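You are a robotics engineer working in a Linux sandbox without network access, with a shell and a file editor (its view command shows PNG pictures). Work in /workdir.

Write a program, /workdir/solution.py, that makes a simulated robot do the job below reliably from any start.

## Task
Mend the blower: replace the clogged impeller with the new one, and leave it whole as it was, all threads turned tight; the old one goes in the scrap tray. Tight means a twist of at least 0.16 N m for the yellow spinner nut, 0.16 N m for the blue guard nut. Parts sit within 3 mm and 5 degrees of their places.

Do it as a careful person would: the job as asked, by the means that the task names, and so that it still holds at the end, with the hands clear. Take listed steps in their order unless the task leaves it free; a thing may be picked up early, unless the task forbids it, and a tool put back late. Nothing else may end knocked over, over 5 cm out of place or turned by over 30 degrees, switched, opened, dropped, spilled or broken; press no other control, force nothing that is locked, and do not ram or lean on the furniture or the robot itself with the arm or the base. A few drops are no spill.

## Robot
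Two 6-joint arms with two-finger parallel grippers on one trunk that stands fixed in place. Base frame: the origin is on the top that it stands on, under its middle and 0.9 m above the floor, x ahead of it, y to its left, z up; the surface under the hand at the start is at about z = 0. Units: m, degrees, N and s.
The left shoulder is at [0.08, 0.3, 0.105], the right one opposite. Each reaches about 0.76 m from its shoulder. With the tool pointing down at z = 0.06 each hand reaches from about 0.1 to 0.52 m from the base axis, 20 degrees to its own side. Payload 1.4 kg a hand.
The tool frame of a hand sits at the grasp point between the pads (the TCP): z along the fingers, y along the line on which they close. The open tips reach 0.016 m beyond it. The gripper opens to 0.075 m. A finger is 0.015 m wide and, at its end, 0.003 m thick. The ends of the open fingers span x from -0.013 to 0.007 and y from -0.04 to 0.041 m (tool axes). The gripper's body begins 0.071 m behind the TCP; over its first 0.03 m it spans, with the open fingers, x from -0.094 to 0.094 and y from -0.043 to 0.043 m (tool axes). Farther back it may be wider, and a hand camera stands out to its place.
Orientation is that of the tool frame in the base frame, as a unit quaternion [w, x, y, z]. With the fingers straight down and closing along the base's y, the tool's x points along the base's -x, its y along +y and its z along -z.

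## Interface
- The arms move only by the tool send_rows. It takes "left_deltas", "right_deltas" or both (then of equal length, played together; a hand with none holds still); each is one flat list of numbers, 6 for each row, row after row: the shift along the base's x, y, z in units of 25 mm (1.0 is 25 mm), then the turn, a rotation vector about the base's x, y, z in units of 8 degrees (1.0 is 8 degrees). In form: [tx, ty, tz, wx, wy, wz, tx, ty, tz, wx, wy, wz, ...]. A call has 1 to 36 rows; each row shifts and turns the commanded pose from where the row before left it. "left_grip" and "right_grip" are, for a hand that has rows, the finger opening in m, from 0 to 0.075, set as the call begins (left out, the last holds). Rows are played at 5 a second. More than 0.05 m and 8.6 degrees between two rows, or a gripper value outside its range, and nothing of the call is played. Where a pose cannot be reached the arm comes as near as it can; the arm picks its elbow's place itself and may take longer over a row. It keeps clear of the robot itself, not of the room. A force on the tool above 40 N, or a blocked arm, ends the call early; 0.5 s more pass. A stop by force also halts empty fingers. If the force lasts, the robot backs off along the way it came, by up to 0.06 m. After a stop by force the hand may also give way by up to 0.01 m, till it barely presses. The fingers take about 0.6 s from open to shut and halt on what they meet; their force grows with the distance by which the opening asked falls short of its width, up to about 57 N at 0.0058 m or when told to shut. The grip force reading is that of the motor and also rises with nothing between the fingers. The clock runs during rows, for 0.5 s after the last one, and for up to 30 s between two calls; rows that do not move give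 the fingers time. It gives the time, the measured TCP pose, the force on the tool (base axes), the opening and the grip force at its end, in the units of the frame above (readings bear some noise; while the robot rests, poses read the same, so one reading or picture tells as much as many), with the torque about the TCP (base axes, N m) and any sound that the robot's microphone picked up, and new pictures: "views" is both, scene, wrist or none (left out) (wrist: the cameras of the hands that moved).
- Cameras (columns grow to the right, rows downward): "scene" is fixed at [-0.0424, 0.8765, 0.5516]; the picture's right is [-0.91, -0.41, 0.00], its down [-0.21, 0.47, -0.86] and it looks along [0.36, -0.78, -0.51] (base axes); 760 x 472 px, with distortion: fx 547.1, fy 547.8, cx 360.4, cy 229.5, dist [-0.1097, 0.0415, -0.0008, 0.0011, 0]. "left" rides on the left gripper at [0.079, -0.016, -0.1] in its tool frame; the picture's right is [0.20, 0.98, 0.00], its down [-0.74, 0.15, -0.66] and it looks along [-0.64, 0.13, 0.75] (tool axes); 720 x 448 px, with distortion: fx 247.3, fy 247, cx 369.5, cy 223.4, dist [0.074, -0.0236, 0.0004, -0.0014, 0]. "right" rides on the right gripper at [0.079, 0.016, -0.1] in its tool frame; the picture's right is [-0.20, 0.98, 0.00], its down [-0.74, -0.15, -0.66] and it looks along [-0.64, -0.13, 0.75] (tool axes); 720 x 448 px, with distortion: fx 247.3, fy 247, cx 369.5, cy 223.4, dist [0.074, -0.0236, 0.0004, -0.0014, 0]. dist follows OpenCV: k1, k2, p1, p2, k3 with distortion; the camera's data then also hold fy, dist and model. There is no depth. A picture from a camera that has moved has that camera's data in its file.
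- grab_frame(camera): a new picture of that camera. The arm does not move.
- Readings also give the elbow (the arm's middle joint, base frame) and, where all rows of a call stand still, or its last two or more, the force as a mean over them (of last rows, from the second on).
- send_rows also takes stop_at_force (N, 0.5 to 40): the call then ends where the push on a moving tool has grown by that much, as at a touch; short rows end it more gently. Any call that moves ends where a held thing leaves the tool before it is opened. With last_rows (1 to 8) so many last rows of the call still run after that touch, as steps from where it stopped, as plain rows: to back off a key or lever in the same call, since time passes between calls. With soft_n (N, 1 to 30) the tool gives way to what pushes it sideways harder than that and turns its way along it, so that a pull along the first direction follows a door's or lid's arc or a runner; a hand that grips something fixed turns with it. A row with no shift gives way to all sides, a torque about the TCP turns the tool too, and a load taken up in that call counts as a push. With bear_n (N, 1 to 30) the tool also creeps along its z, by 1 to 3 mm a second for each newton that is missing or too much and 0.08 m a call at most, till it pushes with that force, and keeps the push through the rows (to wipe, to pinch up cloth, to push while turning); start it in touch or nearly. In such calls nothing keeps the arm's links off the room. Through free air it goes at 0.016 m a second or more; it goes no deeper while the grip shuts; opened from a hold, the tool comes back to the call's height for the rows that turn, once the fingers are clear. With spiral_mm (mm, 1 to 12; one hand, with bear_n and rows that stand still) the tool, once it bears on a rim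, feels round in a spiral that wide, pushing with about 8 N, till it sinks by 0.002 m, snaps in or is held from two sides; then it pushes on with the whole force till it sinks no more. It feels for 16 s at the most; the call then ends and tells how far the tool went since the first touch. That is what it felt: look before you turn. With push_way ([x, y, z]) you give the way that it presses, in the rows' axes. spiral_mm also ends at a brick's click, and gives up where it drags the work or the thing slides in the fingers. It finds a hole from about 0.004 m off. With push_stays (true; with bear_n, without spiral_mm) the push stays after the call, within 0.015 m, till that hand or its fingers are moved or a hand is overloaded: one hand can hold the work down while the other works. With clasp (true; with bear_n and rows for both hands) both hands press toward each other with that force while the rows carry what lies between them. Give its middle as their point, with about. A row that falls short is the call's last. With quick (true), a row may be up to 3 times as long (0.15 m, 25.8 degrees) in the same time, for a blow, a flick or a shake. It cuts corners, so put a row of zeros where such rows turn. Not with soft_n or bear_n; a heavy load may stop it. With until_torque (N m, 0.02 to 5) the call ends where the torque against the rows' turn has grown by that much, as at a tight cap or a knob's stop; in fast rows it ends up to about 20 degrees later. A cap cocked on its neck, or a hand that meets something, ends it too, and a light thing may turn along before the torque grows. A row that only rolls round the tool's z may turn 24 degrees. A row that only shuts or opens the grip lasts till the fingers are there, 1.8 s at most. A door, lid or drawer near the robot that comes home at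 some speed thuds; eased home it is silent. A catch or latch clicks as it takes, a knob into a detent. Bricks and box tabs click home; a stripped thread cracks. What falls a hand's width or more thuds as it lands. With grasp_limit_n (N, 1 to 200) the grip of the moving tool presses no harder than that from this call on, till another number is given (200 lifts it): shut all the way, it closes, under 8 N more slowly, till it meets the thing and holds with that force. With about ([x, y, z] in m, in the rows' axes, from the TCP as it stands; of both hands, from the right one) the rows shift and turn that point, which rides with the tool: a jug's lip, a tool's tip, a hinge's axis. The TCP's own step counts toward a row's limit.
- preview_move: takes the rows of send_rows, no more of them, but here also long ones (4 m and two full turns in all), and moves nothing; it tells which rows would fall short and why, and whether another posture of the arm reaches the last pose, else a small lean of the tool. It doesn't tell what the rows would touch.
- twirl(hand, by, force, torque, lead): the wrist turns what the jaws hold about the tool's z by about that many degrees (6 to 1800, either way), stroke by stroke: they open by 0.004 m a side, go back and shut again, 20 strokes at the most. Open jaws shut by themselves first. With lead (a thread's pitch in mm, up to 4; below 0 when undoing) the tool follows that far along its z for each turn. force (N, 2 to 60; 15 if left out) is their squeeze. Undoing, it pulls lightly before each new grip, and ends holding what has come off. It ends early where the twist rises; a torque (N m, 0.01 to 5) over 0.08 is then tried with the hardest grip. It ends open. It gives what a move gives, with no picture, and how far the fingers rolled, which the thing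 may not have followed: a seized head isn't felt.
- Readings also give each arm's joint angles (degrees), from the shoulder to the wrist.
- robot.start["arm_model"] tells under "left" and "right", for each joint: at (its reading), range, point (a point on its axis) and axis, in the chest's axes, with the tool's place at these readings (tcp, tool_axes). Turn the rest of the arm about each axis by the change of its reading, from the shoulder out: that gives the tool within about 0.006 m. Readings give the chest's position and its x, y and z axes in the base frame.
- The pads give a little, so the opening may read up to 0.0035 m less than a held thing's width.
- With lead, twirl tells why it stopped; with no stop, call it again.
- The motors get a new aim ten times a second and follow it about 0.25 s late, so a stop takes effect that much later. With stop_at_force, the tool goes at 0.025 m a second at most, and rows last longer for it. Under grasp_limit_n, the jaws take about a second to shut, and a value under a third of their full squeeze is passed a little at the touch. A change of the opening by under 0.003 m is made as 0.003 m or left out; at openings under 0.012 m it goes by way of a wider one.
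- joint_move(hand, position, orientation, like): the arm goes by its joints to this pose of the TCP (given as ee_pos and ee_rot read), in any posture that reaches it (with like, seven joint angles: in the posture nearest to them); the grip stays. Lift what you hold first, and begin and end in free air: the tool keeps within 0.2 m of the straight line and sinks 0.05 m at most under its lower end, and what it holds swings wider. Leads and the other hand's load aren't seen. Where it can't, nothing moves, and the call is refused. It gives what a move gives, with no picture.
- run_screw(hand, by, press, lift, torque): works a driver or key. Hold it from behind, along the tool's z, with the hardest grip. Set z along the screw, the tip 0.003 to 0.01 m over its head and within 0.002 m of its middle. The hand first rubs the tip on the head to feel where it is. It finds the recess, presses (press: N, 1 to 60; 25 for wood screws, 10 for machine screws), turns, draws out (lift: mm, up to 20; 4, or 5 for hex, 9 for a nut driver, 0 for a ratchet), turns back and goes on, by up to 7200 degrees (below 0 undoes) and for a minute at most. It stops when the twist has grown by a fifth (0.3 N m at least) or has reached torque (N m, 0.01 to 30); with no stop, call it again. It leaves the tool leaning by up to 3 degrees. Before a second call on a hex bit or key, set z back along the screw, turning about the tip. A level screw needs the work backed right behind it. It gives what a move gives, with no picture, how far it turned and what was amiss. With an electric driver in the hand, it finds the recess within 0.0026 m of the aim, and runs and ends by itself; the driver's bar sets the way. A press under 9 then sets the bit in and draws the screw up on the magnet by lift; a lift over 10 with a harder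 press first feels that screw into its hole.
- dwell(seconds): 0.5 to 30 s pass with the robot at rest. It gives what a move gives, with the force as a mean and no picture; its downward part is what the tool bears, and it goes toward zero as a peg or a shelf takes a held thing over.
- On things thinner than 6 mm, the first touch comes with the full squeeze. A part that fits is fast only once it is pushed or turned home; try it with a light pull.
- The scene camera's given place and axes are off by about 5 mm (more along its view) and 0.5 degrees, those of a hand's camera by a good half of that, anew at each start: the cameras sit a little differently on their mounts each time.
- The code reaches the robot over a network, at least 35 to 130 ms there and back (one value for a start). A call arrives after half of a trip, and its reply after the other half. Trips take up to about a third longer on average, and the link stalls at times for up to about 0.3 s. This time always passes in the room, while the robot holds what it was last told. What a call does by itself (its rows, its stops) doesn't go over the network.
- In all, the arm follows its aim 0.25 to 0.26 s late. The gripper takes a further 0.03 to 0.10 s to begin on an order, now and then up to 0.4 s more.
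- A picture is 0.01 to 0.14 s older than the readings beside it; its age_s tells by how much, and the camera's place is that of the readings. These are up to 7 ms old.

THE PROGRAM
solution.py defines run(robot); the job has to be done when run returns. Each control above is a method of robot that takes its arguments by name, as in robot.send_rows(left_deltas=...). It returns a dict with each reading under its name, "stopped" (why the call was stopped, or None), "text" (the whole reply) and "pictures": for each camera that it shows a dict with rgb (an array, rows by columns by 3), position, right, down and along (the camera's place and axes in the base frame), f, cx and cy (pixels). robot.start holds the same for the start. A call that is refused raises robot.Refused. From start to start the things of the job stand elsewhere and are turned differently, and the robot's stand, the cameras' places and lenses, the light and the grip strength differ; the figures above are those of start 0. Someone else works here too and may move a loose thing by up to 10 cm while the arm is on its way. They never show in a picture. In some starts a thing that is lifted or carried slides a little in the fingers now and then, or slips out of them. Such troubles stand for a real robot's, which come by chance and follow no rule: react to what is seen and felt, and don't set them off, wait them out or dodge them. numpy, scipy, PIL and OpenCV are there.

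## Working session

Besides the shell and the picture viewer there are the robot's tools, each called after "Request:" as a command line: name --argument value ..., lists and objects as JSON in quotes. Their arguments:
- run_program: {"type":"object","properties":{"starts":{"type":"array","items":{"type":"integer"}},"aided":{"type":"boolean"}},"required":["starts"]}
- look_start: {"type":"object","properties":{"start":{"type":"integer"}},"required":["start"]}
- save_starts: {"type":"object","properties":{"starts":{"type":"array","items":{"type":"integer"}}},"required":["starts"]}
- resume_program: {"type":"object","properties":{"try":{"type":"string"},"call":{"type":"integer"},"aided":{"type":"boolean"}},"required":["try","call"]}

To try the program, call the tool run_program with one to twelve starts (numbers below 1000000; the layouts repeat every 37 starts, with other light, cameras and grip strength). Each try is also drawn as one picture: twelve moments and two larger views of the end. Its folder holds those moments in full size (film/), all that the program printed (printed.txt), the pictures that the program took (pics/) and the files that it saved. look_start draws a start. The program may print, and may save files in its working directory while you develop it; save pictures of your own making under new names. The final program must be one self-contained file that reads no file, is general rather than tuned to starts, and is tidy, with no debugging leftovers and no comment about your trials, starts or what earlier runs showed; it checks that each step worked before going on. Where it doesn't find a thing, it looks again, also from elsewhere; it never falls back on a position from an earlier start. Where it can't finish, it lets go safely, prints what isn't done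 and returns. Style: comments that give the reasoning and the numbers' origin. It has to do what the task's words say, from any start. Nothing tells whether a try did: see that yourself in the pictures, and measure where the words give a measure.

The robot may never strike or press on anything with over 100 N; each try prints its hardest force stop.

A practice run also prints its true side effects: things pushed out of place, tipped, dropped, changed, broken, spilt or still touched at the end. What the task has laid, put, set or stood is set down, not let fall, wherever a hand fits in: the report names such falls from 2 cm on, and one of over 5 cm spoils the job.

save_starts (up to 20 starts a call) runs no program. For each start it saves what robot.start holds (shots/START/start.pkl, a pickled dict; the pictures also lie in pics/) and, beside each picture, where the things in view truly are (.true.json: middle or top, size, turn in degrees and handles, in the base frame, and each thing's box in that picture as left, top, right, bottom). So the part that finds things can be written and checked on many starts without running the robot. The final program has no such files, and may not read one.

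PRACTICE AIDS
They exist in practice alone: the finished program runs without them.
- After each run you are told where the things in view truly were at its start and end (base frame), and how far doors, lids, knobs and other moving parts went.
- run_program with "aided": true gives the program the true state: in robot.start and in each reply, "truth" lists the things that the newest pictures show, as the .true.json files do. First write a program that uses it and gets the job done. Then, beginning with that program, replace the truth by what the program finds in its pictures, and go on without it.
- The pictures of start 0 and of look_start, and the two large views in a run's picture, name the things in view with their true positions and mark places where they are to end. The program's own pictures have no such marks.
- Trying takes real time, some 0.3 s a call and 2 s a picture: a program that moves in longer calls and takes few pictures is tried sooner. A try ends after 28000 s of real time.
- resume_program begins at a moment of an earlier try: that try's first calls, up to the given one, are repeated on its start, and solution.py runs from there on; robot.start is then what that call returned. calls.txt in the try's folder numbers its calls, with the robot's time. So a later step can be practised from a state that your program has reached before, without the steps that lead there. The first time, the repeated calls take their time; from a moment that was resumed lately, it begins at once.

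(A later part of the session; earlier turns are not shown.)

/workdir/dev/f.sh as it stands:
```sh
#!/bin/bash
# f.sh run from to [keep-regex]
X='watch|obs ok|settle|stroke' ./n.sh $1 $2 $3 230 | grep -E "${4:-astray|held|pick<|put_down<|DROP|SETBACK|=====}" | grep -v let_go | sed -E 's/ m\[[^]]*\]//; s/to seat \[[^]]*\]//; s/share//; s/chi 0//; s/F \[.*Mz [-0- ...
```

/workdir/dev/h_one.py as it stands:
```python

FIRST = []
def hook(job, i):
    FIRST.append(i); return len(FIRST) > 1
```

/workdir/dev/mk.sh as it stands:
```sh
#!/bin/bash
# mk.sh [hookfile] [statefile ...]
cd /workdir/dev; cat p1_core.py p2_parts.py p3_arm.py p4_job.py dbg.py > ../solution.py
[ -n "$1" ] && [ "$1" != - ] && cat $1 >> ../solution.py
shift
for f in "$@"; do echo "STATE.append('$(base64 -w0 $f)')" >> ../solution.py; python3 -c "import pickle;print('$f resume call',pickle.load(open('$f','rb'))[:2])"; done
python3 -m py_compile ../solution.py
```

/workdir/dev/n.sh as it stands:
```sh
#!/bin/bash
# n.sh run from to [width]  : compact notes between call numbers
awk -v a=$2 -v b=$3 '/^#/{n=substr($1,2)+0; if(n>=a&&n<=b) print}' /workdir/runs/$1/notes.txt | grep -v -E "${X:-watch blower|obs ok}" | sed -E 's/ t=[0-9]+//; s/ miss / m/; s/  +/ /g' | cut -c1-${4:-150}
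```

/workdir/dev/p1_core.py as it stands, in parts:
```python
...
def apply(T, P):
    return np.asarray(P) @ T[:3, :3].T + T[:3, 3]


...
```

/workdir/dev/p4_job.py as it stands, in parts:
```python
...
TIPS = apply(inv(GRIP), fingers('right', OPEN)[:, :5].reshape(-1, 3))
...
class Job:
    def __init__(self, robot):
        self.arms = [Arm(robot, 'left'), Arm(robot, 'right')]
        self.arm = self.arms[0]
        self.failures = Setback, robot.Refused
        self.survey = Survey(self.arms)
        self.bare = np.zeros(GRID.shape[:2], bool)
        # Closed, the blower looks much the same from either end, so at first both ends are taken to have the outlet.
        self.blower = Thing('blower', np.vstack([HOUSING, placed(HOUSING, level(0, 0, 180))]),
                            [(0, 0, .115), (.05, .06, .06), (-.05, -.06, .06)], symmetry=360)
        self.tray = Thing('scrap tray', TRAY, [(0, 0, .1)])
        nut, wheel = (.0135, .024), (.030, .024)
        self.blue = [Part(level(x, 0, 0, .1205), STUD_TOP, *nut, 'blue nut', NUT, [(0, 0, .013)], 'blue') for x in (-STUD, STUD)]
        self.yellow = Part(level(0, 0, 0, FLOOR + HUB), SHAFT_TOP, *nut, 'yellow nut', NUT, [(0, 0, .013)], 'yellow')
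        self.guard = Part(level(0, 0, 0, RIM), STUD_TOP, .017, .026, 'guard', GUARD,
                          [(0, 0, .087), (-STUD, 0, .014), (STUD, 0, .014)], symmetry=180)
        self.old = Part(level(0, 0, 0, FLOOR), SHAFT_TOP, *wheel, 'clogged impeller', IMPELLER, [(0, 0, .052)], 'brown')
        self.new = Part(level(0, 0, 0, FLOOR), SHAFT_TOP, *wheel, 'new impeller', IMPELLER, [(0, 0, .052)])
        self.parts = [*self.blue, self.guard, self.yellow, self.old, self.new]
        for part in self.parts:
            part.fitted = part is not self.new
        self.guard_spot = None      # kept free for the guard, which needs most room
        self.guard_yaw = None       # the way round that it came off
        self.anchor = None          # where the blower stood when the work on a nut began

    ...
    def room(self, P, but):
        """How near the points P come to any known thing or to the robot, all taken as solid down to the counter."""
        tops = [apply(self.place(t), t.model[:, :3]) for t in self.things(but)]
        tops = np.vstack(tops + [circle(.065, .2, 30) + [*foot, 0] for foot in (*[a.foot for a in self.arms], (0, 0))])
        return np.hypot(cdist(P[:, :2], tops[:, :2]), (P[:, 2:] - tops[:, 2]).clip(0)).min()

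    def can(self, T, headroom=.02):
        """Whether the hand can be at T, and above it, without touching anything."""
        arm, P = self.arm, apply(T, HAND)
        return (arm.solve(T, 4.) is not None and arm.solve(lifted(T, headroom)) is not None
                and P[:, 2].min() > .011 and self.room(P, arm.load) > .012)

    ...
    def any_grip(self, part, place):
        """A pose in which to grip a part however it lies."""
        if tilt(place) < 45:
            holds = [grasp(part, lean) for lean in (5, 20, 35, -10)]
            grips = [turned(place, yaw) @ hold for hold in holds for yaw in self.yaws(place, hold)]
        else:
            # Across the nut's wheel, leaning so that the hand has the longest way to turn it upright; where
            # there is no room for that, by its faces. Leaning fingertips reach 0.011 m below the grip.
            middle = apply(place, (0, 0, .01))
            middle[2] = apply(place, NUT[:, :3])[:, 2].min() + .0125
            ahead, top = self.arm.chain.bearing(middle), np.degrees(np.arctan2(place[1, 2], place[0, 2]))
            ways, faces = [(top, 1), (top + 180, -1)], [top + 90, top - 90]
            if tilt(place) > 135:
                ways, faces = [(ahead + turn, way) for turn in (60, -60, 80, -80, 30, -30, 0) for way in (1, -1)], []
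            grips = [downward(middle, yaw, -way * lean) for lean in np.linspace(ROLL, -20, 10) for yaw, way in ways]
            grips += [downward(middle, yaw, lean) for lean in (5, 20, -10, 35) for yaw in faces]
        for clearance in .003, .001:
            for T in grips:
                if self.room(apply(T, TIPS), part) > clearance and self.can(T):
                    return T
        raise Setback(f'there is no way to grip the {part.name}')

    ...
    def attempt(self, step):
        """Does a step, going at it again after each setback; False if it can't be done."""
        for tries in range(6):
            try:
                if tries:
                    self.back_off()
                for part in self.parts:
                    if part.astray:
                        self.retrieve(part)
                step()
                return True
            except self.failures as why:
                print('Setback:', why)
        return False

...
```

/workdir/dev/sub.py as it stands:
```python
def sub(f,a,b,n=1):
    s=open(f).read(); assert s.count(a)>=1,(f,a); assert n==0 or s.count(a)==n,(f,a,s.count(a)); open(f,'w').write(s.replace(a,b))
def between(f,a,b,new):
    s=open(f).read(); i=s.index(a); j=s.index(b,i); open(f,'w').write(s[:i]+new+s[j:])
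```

View /workdir/runs/019_start19/film.png

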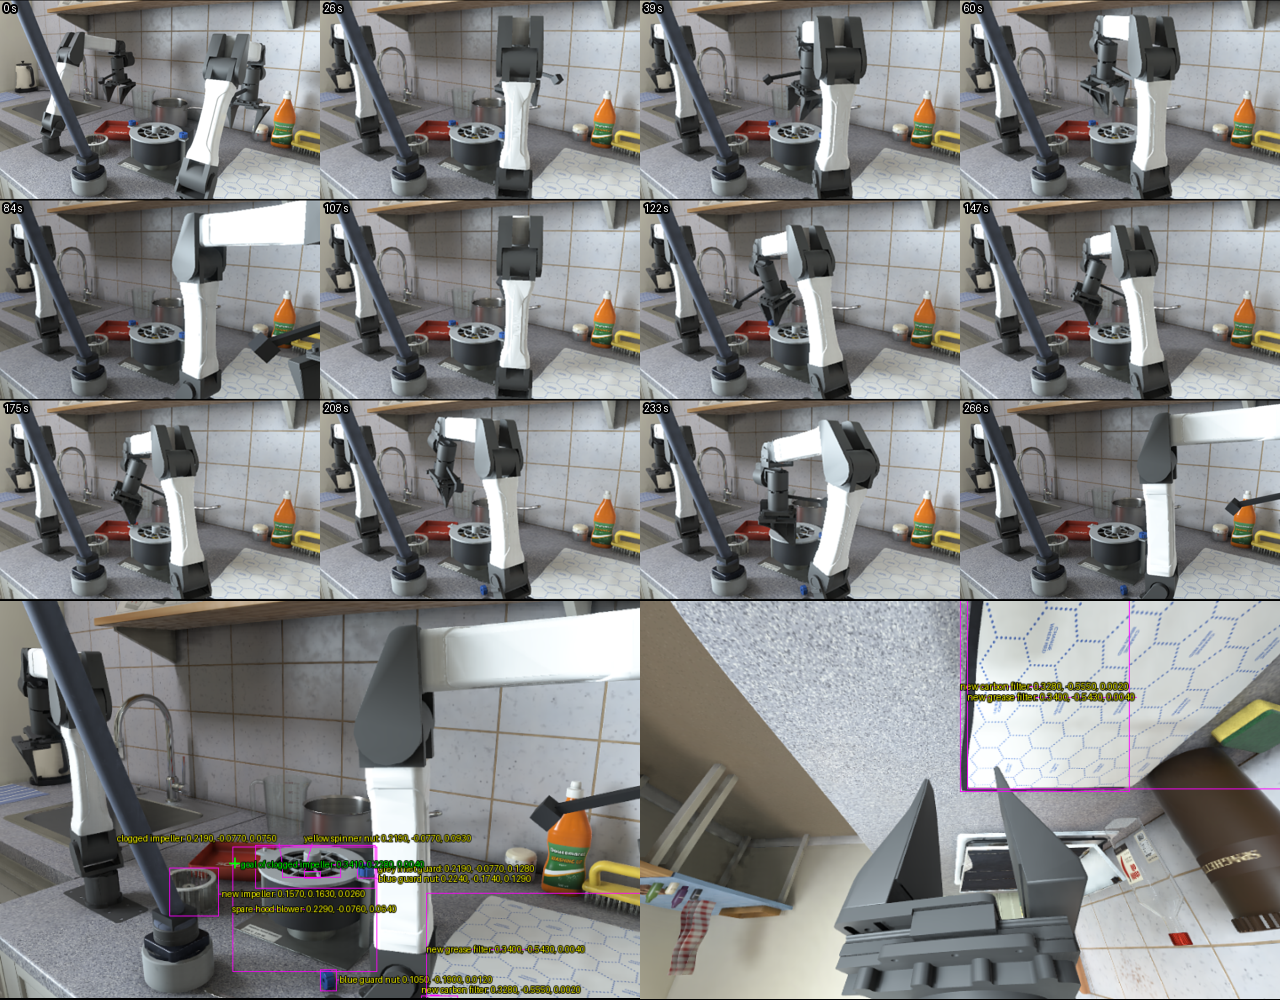

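```bash
cd /workdir/dev; sed -i 's/circle(.065, .2, 30) + \[\*foot, 0\]/circle(.05, .2, 30) + [*foot, 0]/' p4_job.py; ./mk.sh h_one.py ../runs/018_start19/state_c068.bin
```

```text
../runs/018_start19/state_c068.bin resume call (2, 68)
```

Request:
resume_program --try "018_start19" --call 68 --aided true

```text
start 19: the program ran to its end; ended at 316 s after 47 calls; force stops 0; side effects: none; picture: runs/020_start19/film.png
truly, at the start (base frame, m): spare hood blower middle [0.229, -0.076, 0.064], turned -87.0 degrees; new impeller middle [0.157, 0.163, 0.026], turned 87.0 degrees; grey inlet guard middle [0.219, -0.077, 0.128], turned -87.0 degrees; yellow spinner nut middle [0.219, -0.077, 0.093], turned -87.0 degrees; blue guard nut middle [0.214, 0.021, 0.129], turned -87.0 degrees; blue guard nut middle [0.224, -0.175, 0.129], turned -87.0 degrees; clogged impeller middle [0.219, -0.077, 0.075], turned -87.0 degrees; scrap tray top [0.341, 0.228, 0.004], turned -62.0 degrees; scrap tray middle [0.341, 0.228, 0.015], turned -62.0 degrees; measuring jug middle [0.6, 0.31, 0.073], turned 110.0 degrees; washing-up liquid middle [0.63, -0.39, 0.113], turned -80.0 degrees; dial middle [0.65, -0.3, 0.048], turned to 0.0 degrees (shut 0.0, open 355.0); kitchen timer middle [0.65, -0.3, 0.017], turned -90.0 degrees; new grease filter middle [0.34, -0.543, 0.004], its own corners [[0.162, -0.283, 0.005], [0.162, -0.805, 0.005], [0.519, -0.805, 0.005], [0.519, -0.282, 0.005]], 100% lying open; saucepan middle [0.585, 0.03, 0.067], turned -90.0 degrees; new carbon filter middle [0.328, -0.555, 0.002], its own corners [[0.149, -0.295, 0.002], [0.15, -0.817, 0.002], [0.507, -0.817, 0.002], [0.508, -0.294, 0.002]], 100% lying open
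truly, at the end (base frame, m): spare hood blower middle [0.229, -0.076, 0.064], turned -87.0 degrees; new impeller middle [0.157, 0.163, 0.026], turned 87.0 degrees; grey inlet guard middle [0.219, -0.077, 0.128], turned -87.0 degrees; yellow spinner nut middle [0.219, -0.077, 0.093], turned -87.0 degrees; blue guard nut middle [0.105, -0.19, 0.012], turned 58.0 degrees; blue guard nut middle [0.224, -0.174, 0.129], turned -87.0 degrees; clogged impeller middle [0.219, -0.077, 0.075], turned -87.0 degrees; scrap tray top [0.341, 0.228, 0.004], turned -62.0 degrees; new carbon filter middle [0.328, -0.555, 0.002], its own corners [[0.149, -0.295, 0.002], [0.15, -0.817, 0.002], [0.507, -0.817, 0.002], [0.508, -0.294, 0.002]], 100% lying open; new grease filter middle [0.34, -0.543, 0.004], its own corners [[0.162, -0.283, 0.005], [0.162, -0.805, 0.005], [0.519, -0.805, 0.005], [0.519, -0.282, 0.005]], 100% lying open
truly, parts that move: dial turns from 0 (shut) to 355 (open) degrees: 0 at the start, 0 to 0 on the way, 0 at the end
Setback: the way was blocked #76
Setback: the way was blocked #83
Setback: the way was blocked #90
Setback: the way was blocked #97
Setback: the way was blocked #104
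Setback: the way was blocked #111
NOT DONE take off the first guard nut
ended at step 2 316.5
```

```bash
cd /workdir/dev; W=190 ./f.sh 020_start19 72 105 . | grep -v lower
```

```text
#72 travel<retrieve r [148.9 -119.8 200.0] y122 l18  w42.6 
#73 travel<retrieve r [145.8 -120.0 132.0] y124 l0  w42.6 P 
#73 astray blue nut [112.3 -192.6 13.0 90.0 146.0] e [0.6 1.9 1.0] yaw 146/58 tilt 90
#74 travel<approach r [146.9 -120.0 198.9] y123 l17  w42.6 
#75 travel<approach r [107.2 -188.6 199.1] y129 l39  w42.6 
#76 travel<approach r [102.7 -186.8 76.0] y146 l30  w42.6 P right hand out of reach, approached as far as the arm can: row 13 (row 13: the arm would meet the robot's body; short
#76 !!!!! SETBACK the way was blocked | travel<approach<pick<retrieve<attempt
#77 back_off<<module> r [104.0 -186.9 76.4] y146 l30  w42.6 
#78 back_off<<module> r [107.4 -186.6 199.1] y129 l39  w42.6 
#79 travel<retrieve r [147.6 -118.5 200.1] y124 l18  w42.6 
#80 travel<retrieve r [147.8 -119.8 133.0] y124 l0  w42.6 P 
#80 astray blue nut [112.4 -192.1 13.0 90.0 146.0] e [0.8 2.4 1.0] yaw 146/58 tilt 90
#81 travel<approach r [150.4 -120.5 199.2] y123 l19  w42.6 
#82 travel<approach r [108.2 -189.2 199.4] y128 l39  w42.6 
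#83 travel<approach r [104.6 -186.8 76.8] y146 l30  w42.6 P right hand out of reach, approached as far as the arm can: row 13 (row 13: the arm would meet the robot's body; shor
#83 !!!!! SETBACK the way was blocked | travel<approach<pick<retrieve<attempt
#84 back_off<<module> r [105.9 -186.9 77.1] y146 l30  w42.6 
#85 back_off<<module> r [109.1 -187.2 199.2] y129 l39  w42.6 
#86 travel<retrieve r [146.6 -118.8 199.0] y124 l18  w42.6 
#87 travel<retrieve r [146.7 -119.1 132.7] y124 l0  w42.6 P 
#87 astray blue nut [112.2 -191.6 13.0 90.0 150.0] e [0.3 2.4 1.0] yaw 150/58 tilt 90
#88 travel<approach r [147.3 -118.5 199.5] y123 l17  w42.6 
#89 travel<approach r [105.4 -185.5 200.5] y132 l40  w42.6 
#90 travel<approach r [103.6 -186.1 76.6] y150 l30  w42.6 P right hand out of reach, approached as far as the arm can: row 13 (row 13: the arm would meet the robot's body; short
#90 !!!!! SETBACK the way was blocked | travel<approach<pick<retrieve<attempt
#91 back_off<<module> r [104.6 -186.3 76.7] y150 l29  w42.6 
#92 back_off<<module> r [109.0 -187.0 200.9] y131 l40  w42.6 
#93 travel<retrieve r [146.1 -118.6 199.5] y124 l18  w42.6 
#94 travel<retrieve r [145.0 -120.3 134.4] y124 l0  w42.6 P 
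#94 astray blue nut [112.3 -192.2 13.0 90.0 146.0] e [0.6 2.3 1.0] yaw 146/58 tilt 90
#95 travel<approach r [147.1 -120.5 200.9] y122 l18  w42.6 
#96 travel<approach r [107.6 -188.1 199.2] y128 l39  w42.6 
#97 travel<approach r [104.4 -187.3 76.7] y146 l30  w42.6 P right hand out of reach, approached as far as the arm can: row 13 (row 13: the arm would meet the robot's body; short
#97 !!!!! SETBACK the way was blocked | travel<approach<pick<retrieve<attempt
#98 back_off<<module> r [105.5 -187.3 76.8] y146 l30  w42.6 
#99 back_off<<module> r [107.9 -186.7 201.4] y129 l39  w42.6 
#100 travel<retrieve r [145.6 -119.9 199.9] y123 l18  w42.6 
#101 travel<retrieve r [146.0 -119.1 133.0] y124 l0  w42.6 P 
#101 astray blue nut [112.1 -191.8 13.0 90.0 148.0] e [0.3 2.5 1.0] yaw 148/58 tilt 90
#102 travel<approach r [147.0 -119.9 199.8] y122 l18  w42.6 
#103 travel<approach r [106.6 -187.6 200.5] y130 l39  w42.6 
#104 travel<approach r [102.5 -186.2 76.5] y147 l29  w42.6 P right hand out of reach, approached as far as the arm can: row 13 (row 13: the arm would meet the robot's body; shor
#104 !!!!! SETBACK the way was blocked | travel<approach<pick<retrieve<attempt
#105 back_off<<module> r [103.4 -186.6 77.0] y148 l29  w42.6 
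```

```bash
cd /workdir/dev; python3 - <<'E'
from sub import *
f='p4_job.py'
sub(f,'''        for clearance in .003, .001:
            for T in grips:
                if self.room(apply(T, TIPS), part) > clearance and self.can(T):
                    return T
        raise''','''        for clearance in .003, .001:
            fit = [T for T in grips if self.room(apply(T, TIPS), part) > clearance and self.can(T)]
            if fit:
                return fit[3 * max(self.setbacks - 1, 0) % len(fit)]        # what failed once is not simply repeated
        raise''')
sub(f,'''        self.anchor = None          # where''','''        self.setbacks = 0           # in the present step
        self.anchor = None          # where''')
sub(f,'''        for tries in range(6):
            try:
                if tries:
''','''        for self.setbacks in range(7):
            try:
                if self.setbacks:
''')
sub('h_one.py','FIRST.append(i);','FIRST.append(i); job.setbacks = 0;')
E
./mk.sh h_one.py ../runs/018_start19/state_c068.bin
```

```text
../runs/018_start19/state_c068.bin resume call (2, 68)
```

Request:
resume_program --try "018_start19" --call 68 --aided true

```text
start 19: the program ran to its end; ended at 424 s after 70 calls; force stops 0; side effects: none; picture: runs/021_start19/film.png
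truly, at the start (base frame, m): spare hood blower middle [0.229, -0.076, 0.064], turned -87.0 degrees; new impeller middle [0.157, 0.163, 0.026], turned 87.0 degrees; grey inlet guard middle [0.219, -0.077, 0.128], turned -87.0 degrees; yellow spinner nut middle [0.219, -0.077, 0.093], turned -87.0 degrees; blue guard nut middle [0.214, 0.021, 0.129], turned -87.0 degrees; blue guard nut middle [0.224, -0.175, 0.129], turned -87.0 degrees; clogged impeller middle [0.219, -0.077, 0.075], turned -87.0 degrees; scrap tray top [0.341, 0.228, 0.004], turned -62.0 degrees; scrap tray middle [0.341, 0.228, 0.015], turned -62.0 degrees; measuring jug middle [0.6, 0.31, 0.073], turned 110.0 degrees; washing-up liquid middle [0.63, -0.39, 0.113], turned -80.0 degrees; dial middle [0.65, -0.3, 0.048], turned to 0.0 degrees (shut 0.0, open 355.0); kitchen timer middle [0.65, -0.3, 0.017], turned -90.0 degrees; new grease filter middle [0.34, -0.543, 0.004], its own corners [[0.162, -0.283, 0.005], [0.162, -0.805, 0.005], [0.519, -0.805, 0.005], [0.519, -0.282, 0.005]], 100% lying open; saucepan middle [0.585, 0.03, 0.067], turned -90.0 degrees; new carbon filter middle [0.328, -0.555, 0.002], its own corners [[0.149, -0.295, 0.002], [0.15, -0.817, 0.002], [0.507, -0.817, 0.002], [0.508, -0.294, 0.002]], 100% lying open
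truly, at the end (base frame, m): spare hood blower middle [0.23, -0.076, 0.064], turned -87.0 degrees; new impeller middle [0.157, 0.163, 0.026], turned 87.0 degrees; grey inlet guard middle [0.219, -0.077, 0.128], turned -87.0 degrees; yellow spinner nut middle [0.219, -0.077, 0.093], turned -87.0 degrees; blue guard nut middle [0.105, -0.19, 0.012], turned 58.0 degrees; blue guard nut middle [0.224, -0.174, 0.129], turned -87.0 degrees; clogged impeller middle [0.219, -0.077, 0.075], turned -87.0 degrees; scrap tray top [0.341, 0.228, 0.004], turned -62.0 degrees; new carbon filter middle [0.328, -0.555, 0.002], its own corners [[0.149, -0.295, 0.002], [0.15, -0.817, 0.002], [0.507, -0.817, 0.002], [0.508, -0.294, 0.002]], 100% lying open; new grease filter middle [0.34, -0.543, 0.004], its own corners [[0.162, -0.283, 0.005], [0.162, -0.805, 0.005], [0.519, -0.805, 0.005], [0.519, -0.282, 0.005]], 100% lying open
truly, parts that move: dial turns from 0 (shut) to 355 (open) degrees: 0 at the start, 0 to 0 on the way, 0 at the end
Setback: the way was blocked #76
Setback: the way was blocked #83
Setback: the way was blocked #91
Setback: the blue nut could not be approached #110
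Setback: a pose on the way is out of reach #117
Setback: a pose on the way is out of reach #123
Setback: the way was blocked #134
NOT DONE take off the first guard nut
ended at step 2 424.2
```

```bash
cd /workdir/dev; W=170 ./f.sh 021_start19 84 160 'astray|held|pick<|put_down<|SETBACK|approach|reach' | grep -v lower | head -50
```

```text
#87 astray blue nut [112.1 -191.4 13.0 90.0 148.0] e [0.3 2.9 1.0] yaw 148/58 tilt 90
#88 travel<approach r [146.7 -117.2 198.7] y122 l18  w42.6 
#89 travel<approach r [105.9 -185.1 200.6] y137 l38  w42.6 
#90 travel<approach r [102.4 -185.5 72.3] y148 l12  w42.6 P 
#90 astray blue nut [112.0 -189.8 13.0 90.0 148.0] e [0.2 4.4 1.0] yaw 148/58 tilt 90
#91 travel<approach r [102.4 -185.5 72.2] y148 l12  w42.6 P right hand out of reach, approached as far as the arm can: row 1 (row 1: the arm would meet the robot's body; 
#91 !!!!! SETBACK the way was blocked | travel<approach<pick<retrieve<attempt
#95 astray blue nut [112.0 -192.3 13.0 90.0 146.0] e [0.4 2.2 1.0] yaw 146/58 tilt 90
#96 travel<approach r [147.3 -118.2 197.7] y123 l18  w42.6 
#97 travel<approach r [100.1 -184.1 198.8] y-36 l41  w42.6 
#98 travel<approach r [101.7 -185.9 72.6] y-34 l5  w42.6 P 
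#98 astray blue nut [104.1 -185.9 0.0 0.0 0.0] e [-0.9 4.1 -4.0] yaw -8/58 tilt 90
#99 travel<approach r [100.1 -183.2 199.8] y-35 l41  w42.6 
#100 travel<approach r [105.4 -184.8 199.8] y143 l38  w42.6 
#101 travel<approach r [100.8 -185.3 72.4] y149 l6  w42.6 P 
#101 astray blue nut [111.4 -188.9 13.0 90.0 152.0] e [-0.7 4.9 1.0] yaw 152/58 tilt 90
#102 travel<approach r [104.5 -184.2 199.9] y143 l36  w42.6 
#103 travel<approach r [103.7 -182.3 200.1] y-28 l39  w42.6 
#104 travel<approach r [100.5 -181.5 74.9] y-28 l5  w42.6 P 
#104 astray blue nut [102.6 -186.5 0.0 0.0 0.0] e [-2.4 3.5 -4.0] yaw 4/58 tilt 90
#105 travel<approach r [103.5 -179.2 200.6] y-28 l39  w42.6 
#106 travel<approach r [104.1 -184.7 199.7] y144 l39  w42.6 
#107 travel<approach r [98.9 -183.8 73.7] y149 l6  w42.6 P 
#107 astray blue nut [111.9 -188.7 13.0 90.0 152.0] e [-0.1 5.1 1.0] yaw 152/58 tilt 90
#108 travel<approach r [102.1 -181.2 201.4] y144 l36  w42.6 
#109 travel<approach r [104.7 -182.4 200.7] y-27 l40  w42.6 
#110 travel<approach r [101.7 -182.8 74.4] y-28 l5  w42.6 P 
#110 astray blue nut [102.8 -186.2 0.0 0.0 0.0] e [-2.2 3.8 -4.0] yaw -20/58 tilt 90
#110 !!!!! SETBACK the blue nut could not be approached | approach<pick<retrieve<attempt
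#114 astray blue nut [112.7 -194.6 13.0 90.0 150.0] e [0.8 -0.6 1.0] yaw 150/58 tilt 90
#115 travel<approach r [130.5 -108.1 198.3] y127 l19  w42.6 
#116 travel<approach r [108.1 -188.3 200.3] y-24 l42  w42.6 
#117 travel<approach r [103.9 -186.8 74.1] y-30 l1  w42.6 P 
#117 astray blue nut [113.0 -192.4 13.0 90.0 150.0] e [1.1 1.6 1.0] yaw 150/58 tilt 90
#117 !!!!! SETBACK a pose on the way is out of reach | steps<line<travel<approach<pick
#121 astray blue nut [112.2 -191.3 13.0 90.0 148.0] e [0.4 3.0 1.0] yaw 148/58 tilt 90
#122 travel<approach r [150.2 -116.3 200.8] y122 l18  w42.6 
#123 travel<approach r [106.5 -184.6 199.4] y-21 l42  w42.6 
#123 !!!!! SETBACK a pose on the way is out of reach | steps<line<travel<approach<pick
#127 astray blue nut [113.0 -192.1 13.0 90.0 150.0] e [1.0 1.9 1.0] yaw 150/58 tilt 90
#128 travel<approach r [150.8 -117.6 200.9] y122 l17  w42.6 
#129 travel<approach r [100.8 -181.7 200.7] y-30 l40  w42.6 
#130 travel<approach r [105.8 -184.6 73.8] y-30 l5  w42.6 P 
#130 astray blue nut [104.0 -186.1 0.0 0.0 0.0] e [-1.0 3.9 -4.0] yaw 16/58 tilt 90
#131 travel<approach r [109.3 -183.2 199.4] y-29 l39  w42.6 
#132 travel<approach r [106.1 -183.4 200.0] y160 l55  w42.6 
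#133 travel<approach r [104.3 -183.9 71.9] y148 l33  w42.6 P 
#133 astray blue nut [114.2 -194.9 13.0 90.0 146.0] e [2.6 -0.4 1.0] yaw 146/58 tilt 90
#134 travel<approach r [105.9 -186.0 71.5] y148 l12  w42.6 P right hand out of reach, approached as far as the arm can: row 9 (row 9: the arm would meet the robot's body;
#134 !!!!! SETBACK the way was blocked | travel<approach<pick<retrieve<attempt
```

```bash
cd /workdir; ls; ls dev; wc -l dev/p*.py; cat dev/mk.sh
```

```text
__pycache__
dev
pics
runs
shots
solution.py
start0
ana.py
bak1
base.py
c.jpg
crop.py
dbg.py
e.py
e5.py
ev1.py
f.sh
fake.py
fit.py
h1.py
h_drop.py
h_one.py
h_slip.py
h_x.py
hn.pkl
hn.py
hn2.py
hn3.py
im.pkl
im.py
im2.py
kin.py
lay.py
lm.py
m.jpg
m.png
m2.jpg
mk.sh
mont.py
n.sh
nd.pkl
nd.py
nd2.py
nv.py
off.py
old
ortho.py
p1_core.py
p2_parts.py
p3_arm.py
p4_job.py
poses.pkl
rep.py
scenes0.jpg
scenes20.jpg
sub.py
t.py
t2.py
t3.py
t4.py
t5.py
t6.py
t7.py
t8.py
tab.py
v1.py
v10.py
v11.py
v2.py
v3.py
v4.py
v5.py
v6.py
v7.py
v8.py
v9.py
vis.py
  253 dev/p1_core.py
  234 dev/p2_parts.py
  316 dev/p3_arm.py
  899 dev/p4_job.py
 1702 total
#!/bin/bash
# mk.sh [hookfile] [statefile ...]
cd /workdir/dev; cat p1_core.py p2_parts.py p3_arm.py p4_job.py dbg.py > ../solution.py
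[ -n "$1" ] && [ "$1" != - ] && cat $1 >> ../solution.py
shift
for f in "$@"; do echo "STATE.append('$(base64 -w0 $f)')" >> ../solution.py; python3 -c "import pickle;print('$f resume call',pickle.load(open('$f','rb'))[:2])"; done
python3 -m py_compile ../solution.py
```

```bash
cd /workdir/dev; cat p1_core.py
```

```text
import numpy as np
import cv2
from scipy.spatial.distance import cdist
from scipy.spatial.transform import Rotation


# ---------------------------------------------------------------- frames (4 x 4; metres, degrees)

def rot(v):
    return cv2.Rodrigues(np.radians(np.array(v, float)))[0]


def rotvec(R):
    return np.degrees(Rotation.from_matrix(R).as_rotvec())


def frame(p=(0, 0, 0), R=np.eye(3)):
    T = np.eye(4)
    T[:3, :3], T[:3, 3] = R, p
    return T


def inv(T):
    return frame(-T[:3, :3].T @ T[:3, 3], T[:3, :3].T)


def apply(T, P):
    return np.asarray(P) @ T[:3, :3].T + T[:3, 3]


def nudge(T, d):
    """T shifted by d[:3] and turned about its own origin by d[3:]."""
    return frame(T[:3, 3] + d[:3], rot(d[3:]) @ T[:3, :3])


def gap(T, T0):
    """The nudge that takes T0 to T."""
    return np.r_[T[:3, 3] - T0[:3, 3], rotvec(T[:3, :3] @ T0[:3, :3].T)]


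def level(x, y, yaw=0., z=0.):
    return frame((x, y, z), rot((0, 0, yaw)))


def lifted(T, dz):
    return frame((0, 0, dz)) @ T


def heading(T):
    return np.degrees(np.arctan2(-T[0, 1], T[1, 1]))


def turned(T, yaw):
    """T turned about its own z until it has the heading `yaw`."""
    return T @ level(0, 0, yaw - heading(T))


def tilt(T):
    return np.degrees(np.arccos(np.clip(T[2, 2], -1, 1)))


def wrap(a, period=360.):
    return (a + period / 2) % period - period / 2


def downward(p, yaw, lean=0.):
    """Fingers down at p. A lean about the closing line keeps the pads upright and adds reach."""
    return frame(p, rot((0, 0, yaw)) @ rot((0, -lean, 0)) @ np.diag([-1., 1, -1]))


def norm(v):
    return float(np.linalg.norm(v))


def aside(p, q, eye):
    """How far p lies from the line of sight to q."""
    sight = q - eye[:3, 3]
    return norm(np.cross(p - q, sight)) / norm(sight)


# ---------------------------------------------------------------- pictures

class Picture:
    def __init__(self, data):
        self.rgb = data['rgb']
        axes = Rotation.from_matrix(np.array([data['right'], data['down'], data['along']]).T)
        self.T = frame(data['position'], axes.as_matrix())
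        self.f = np.array([data['f'], data.get('fy', data['f'])])
        self.c = np.array([data['cx'], data['cy']])
        self.dist = np.array(data.get('dist', np.zeros(5)), float)
        self.smooth = cv2.GaussianBlur(self.rgb.astype(np.float32), (0, 0), .8)
        self.clear = np.ones(self.rgb.shape[:2], np.uint8)      # 0 where the own hand hides the view

    def project(self, P, T):
        """Pixels of points P for a camera at T; far outside the picture where they can't be seen."""
        X = (np.asarray(P) - T[:3, 3]) @ T[:3, :3]
        z = np.maximum(X[..., 2], 1e-3)
        x, y = X[..., 0] / z, X[..., 1] / z
        r2 = np.minimum(x * x + y * y, 3.6 if self.dist[0] > 0 else 1.3)   # the lens model folds back beyond
        k1, k2, p1, p2, k3 = self.dist
        k = 1 + r2 * (k1 + r2 * (k2 + r2 * k3))
        return np.stack([x * k + 2 * p1 * x * y + p2 * (r2 + 2 * x * x),
                         y * k + p1 * (r2 + 2 * y * y) + 2 * p2 * x * y], -1) * self.f + self.c

    def rays(self, uv, T):
        K = np.array([[self.f[0], 0, self.c[0]], [0, self.f[1], self.c[1]], [0, 0, 1]])
        n = cv2.undistortPointsIter(np.array(uv, float).reshape(-1, 1, 2), K, self.dist, None, None, (3, 40, 1e-9))
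        d = np.c_[n.reshape(-1, 2), np.ones(len(n))] @ T[:3, :3].T
        return d / np.linalg.norm(d, axis=1)[:, None]

    def on_plane(self, uv, T, z):
        d = self.rays(uv, T)
        return T[:3, 3] + d * ((z - T[2, 3]) / np.minimum(d[:, 2], -1e-3))[:, None]

    def hide(self, P, T, margin=3):
        """Marks as hidden what lies behind the convex body with the corners P."""
        hull = cv2.convexHull(np.clip(self.project(P, T), -3000, 3000).astype(np.int32))
        cv2.fillConvexPoly(self.clear, hull, 0)
        cv2.polylines(self.clear, [hull], True, 0, 2 * margin + 1)

    def shows(self, uv):
        h, w = self.clear.shape
        inside = (uv > 3).all(-1) & (uv < [w - 4, h - 4]).all(-1)
        i = np.clip(uv, 0, [w - 1, h - 1]).astype(int)
        return inside & (self.clear[i[..., 1], i[..., 0]] > 0)


# ---------------------------------------------------------------- edge models and their fit
# A model is a table of points on edges: place (3), outward normal (3), direction (3), the height of
# the wall under the edge, and whether the part is known to be the brighter side (1) or not (0).

def path(P, wall=0., bright=0, out=None):
    """The middles of the legs of a line of points; outward is to its right unless given."""
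    P = np.array(P, float)
    along = np.diff(P, axis=0)
    along /= np.linalg.norm(along, axis=1)[:, None]
    out = np.cross(along, (0, 0, 1)) if out is None else np.broadcast_to(out, along.shape)
    return np.c_[(P[1:] + P[:-1]) / 2, out, along, np.full(len(along), wall), np.full(len(along), bright)]


def edge(a, b, n, **kind):
    return path(np.linspace(a, b, n + 1), **kind)


def circle(r, z, n):
    a = np.linspace(0, 2 * np.pi, n + 1)
    return np.c_[r * np.cos(a), r * np.sin(a), np.full(n + 1, z)]


def ring(r, z, n, out=1, **kind):
    return path(circle(r / np.cos(np.pi / n), z, n)[::out], **kind)


def placed(M, T):
    return np.c_[apply(T, M[:, :3]), M[:, 3:6] @ T[:3, :3].T, M[:, 6:9] @ T[:3, :3].T, M[:, 9:]]


def outline(pic, M, T):
    """Pixels and outward picture normals of a model, and which points make a clean step in the picture."""
    P = M[:, :3]
    u = pic.project(P, T)
    t = pic.project(P + M[:, 6:9] * 1e-4, T) - u
    n = np.c_[t[:, 1], -t[:, 0]] / (np.linalg.norm(t, axis=1)[:, None] + 1e-12)
    n *= np.sign(((pic.project(P + M[:, 3:6] * 1e-4, T) - u) * n).sum(1))[:, None]
    up = np.cross(M[:, 3:6], M[:, 6:9])
    wall = ((pic.project(P - M[:, 9:10] * up, T) - u) * n).sum(1)       # where it shows, it has the top's colour
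    from_above = (((T[:3, 3] - P) * up).sum(1) > 0) | (M[:, 9] == 0) & (M[:, 10] == 0)
    return u, n, pic.shows(u) & (wall < 1) & from_above


def find_edges(pic, M, T, reach):
    """For each model point the likeliest step within `reach` pixels along its normal."""
    u, n, ok = outline(pic, M, T)
    s = np.arange(-reach - 4, reach + 4.01, .5)
    side = np.linspace(-2.5, 2.5, 5)[:, None, None, None] * np.c_[-n[:, 1], n[:, 0]][:, None]
    X = (u[:, None] + s[:, None] * n[:, None] + side).astype(np.float32)
    S = np.array([cv2.remap(pic.smooth, x[..., 0], x[..., 1], cv2.INTER_LINEAR, borderMode=cv2.BORDER_REPLICATE) for x in X])
    profile = S.mean(0)
    step, s = profile[:, 6:-8] - profile[:, 8:-6], s[7:-7]
    # A true edge runs smoothly along itself; the speckles of the counter do not.
    rough = S.mean(3).std(0)
    rough = sum(rough[:, k:k + len(s)] for k in range(5, 10)) / 5
    g = np.where(M[:, 10:] != 0, step.mean(2) * M[:, 10:], np.linalg.norm(step, axis=2) / 1.7)
    q = g / (1 + rough)
    peak = (g[:, 1:-1] >= g[:, :-2]) & (g[:, 1:-1] > g[:, 2:])
    score = np.where(peak, np.tanh(q[:, 1:-1] / 8) * np.exp(-.5 * (s[1:-1] / reach) ** 2), 0)
    i, j = np.arange(len(M)), score.argmax(1) + 1
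    a, b, c = g[i, j - 1], g[i, j], g[i, j + 1]
    offset = s[j] + .25 * (a - c) / np.minimum(a - 2 * b + c, -1e-6)
    found = ok & (score.max(1) > 0) & (q[i, j] > 1)
    return u + offset[:, None] * n, n, ok, found, np.tanh(q[i, j] / 4)


def support(pic, M, T):
    _, _, _, found, weight = find_edges(pic, M, T, 2)
    return weight[found].sum()


def coarse_turn(pic, M, T, reach):
    """The camera T turned so that the model, slid as a whole by up to `reach` pixels, meets most edges."""
    u, n, ok = outline(pic, M, T)
    if ok.sum() < 10:
        return T
    light = cv2.GaussianBlur(np.sqrt(pic.smooth.mean(2) + 10) * 2, (0, 0), 1.3)
    gx, gy = [cv2.copyMakeBorder(cv2.Sobel(light, -1, *d) * pic.clear, *[reach] * 4, 0) for d in ((1, 0), (0, 1))]
    votes, size = 0, 2 * reach + 1
    for (x, y), (a, b), bright in zip(np.round(u[ok]).astype(int), n[ok], M[ok, 10]):
        g = np.clip(-gx[y:y + size, x:x + size] * a - gy[y:y + size, x:x + size] * b, -6, 6)
        votes = votes + (g * bright if bright else .5 * np.abs(g))
    shift = np.array(np.unravel_index(votes.argmax(), votes.shape)[::-1]) - reach
    seen, expected = pic.rays([u[ok].mean(0) + shift, u[ok].mean(0)], T)
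    return nudge(T, np.r_[0, 0, 0, np.degrees(np.cross(seen, expected))])


def fit_view(pic, M, prior, cov, search=0, start=None):
    """Camera pose in the model's frame, its information matrix, and the share and count of edges met."""
    T = start if start is not None else coarse_turn(pic, M, prior, search) if search else prior
    weight, h = np.linalg.inv(cov), np.diag([1e-5] * 3 + [1e-2] * 3)
    for reach in (12, 8, 5, 3, 2, 2) if search > 25 else (6, 4, 3, 2, 2):
        e, n, visible, ok, w = find_edges(pic, M, T, reach)
        if ok.sum() < 8:
            return prior, np.zeros((6, 6)), 0., 0
        for _ in range(3):
            r, *moved = [((pic.project(M[ok, :3], nudge(T, d)) - e[ok]) * n[ok]).sum(1) for d in [np.zeros(6), *h]]
            J = (np.array(moved) - r).T / np.diag(h)
            W = 2 * w[ok] / (1 + (3 * r / reach) ** 2) ** 2       # a good edge counts as 0.7 px
            H = J.T @ (J * W[:, None])
            T = nudge(T, -np.linalg.solve(H + weight, J.T @ (W * r) + weight @ gap(T, prior)))
    met = int((np.abs(r) < .8).sum())
    return T, H, met / visible.sum(), met


def spread(metres, degrees):
    return np.diag(np.r_[np.broadcast_to(metres, 3), np.broadcast_to(degrees, 3)] ** 2)


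def jacobian(f, x, steps):
    T = f(x)
    return T, np.array([gap(f(x + d), T) / d.sum() for d in np.diag(steps)]).T


def fit_pose(pic, M, place, eye, metres, degrees, search=0):
    """The pose of a model that is thought to be at `place` before a camera at `eye`, and the share and count met."""
    T0, J = jacobian(lambda x: inv(nudge(place, x)) @ eye, np.zeros(6), [1e-5] * 3 + [.01] * 3)
    cov = J @ spread(metres, degrees) @ J.T + spread(.0001, .03)
    T, _, share, met = fit_view(pic, M, T0, cov, search)
    likely = gap(T, T0) @ np.linalg.solve(cov, gap(T, T0)) < 25
    return eye @ inv(T), share * likely, met * likely


def best_turn(pic, M, T, symmetry):
    """The camera T taken round the model's axis to where most edges are met."""
    return max((level(0, 0, a) @ T for a in np.arange(0, symmetry, 3)), key=lambda T: support(pic, M, T))
```

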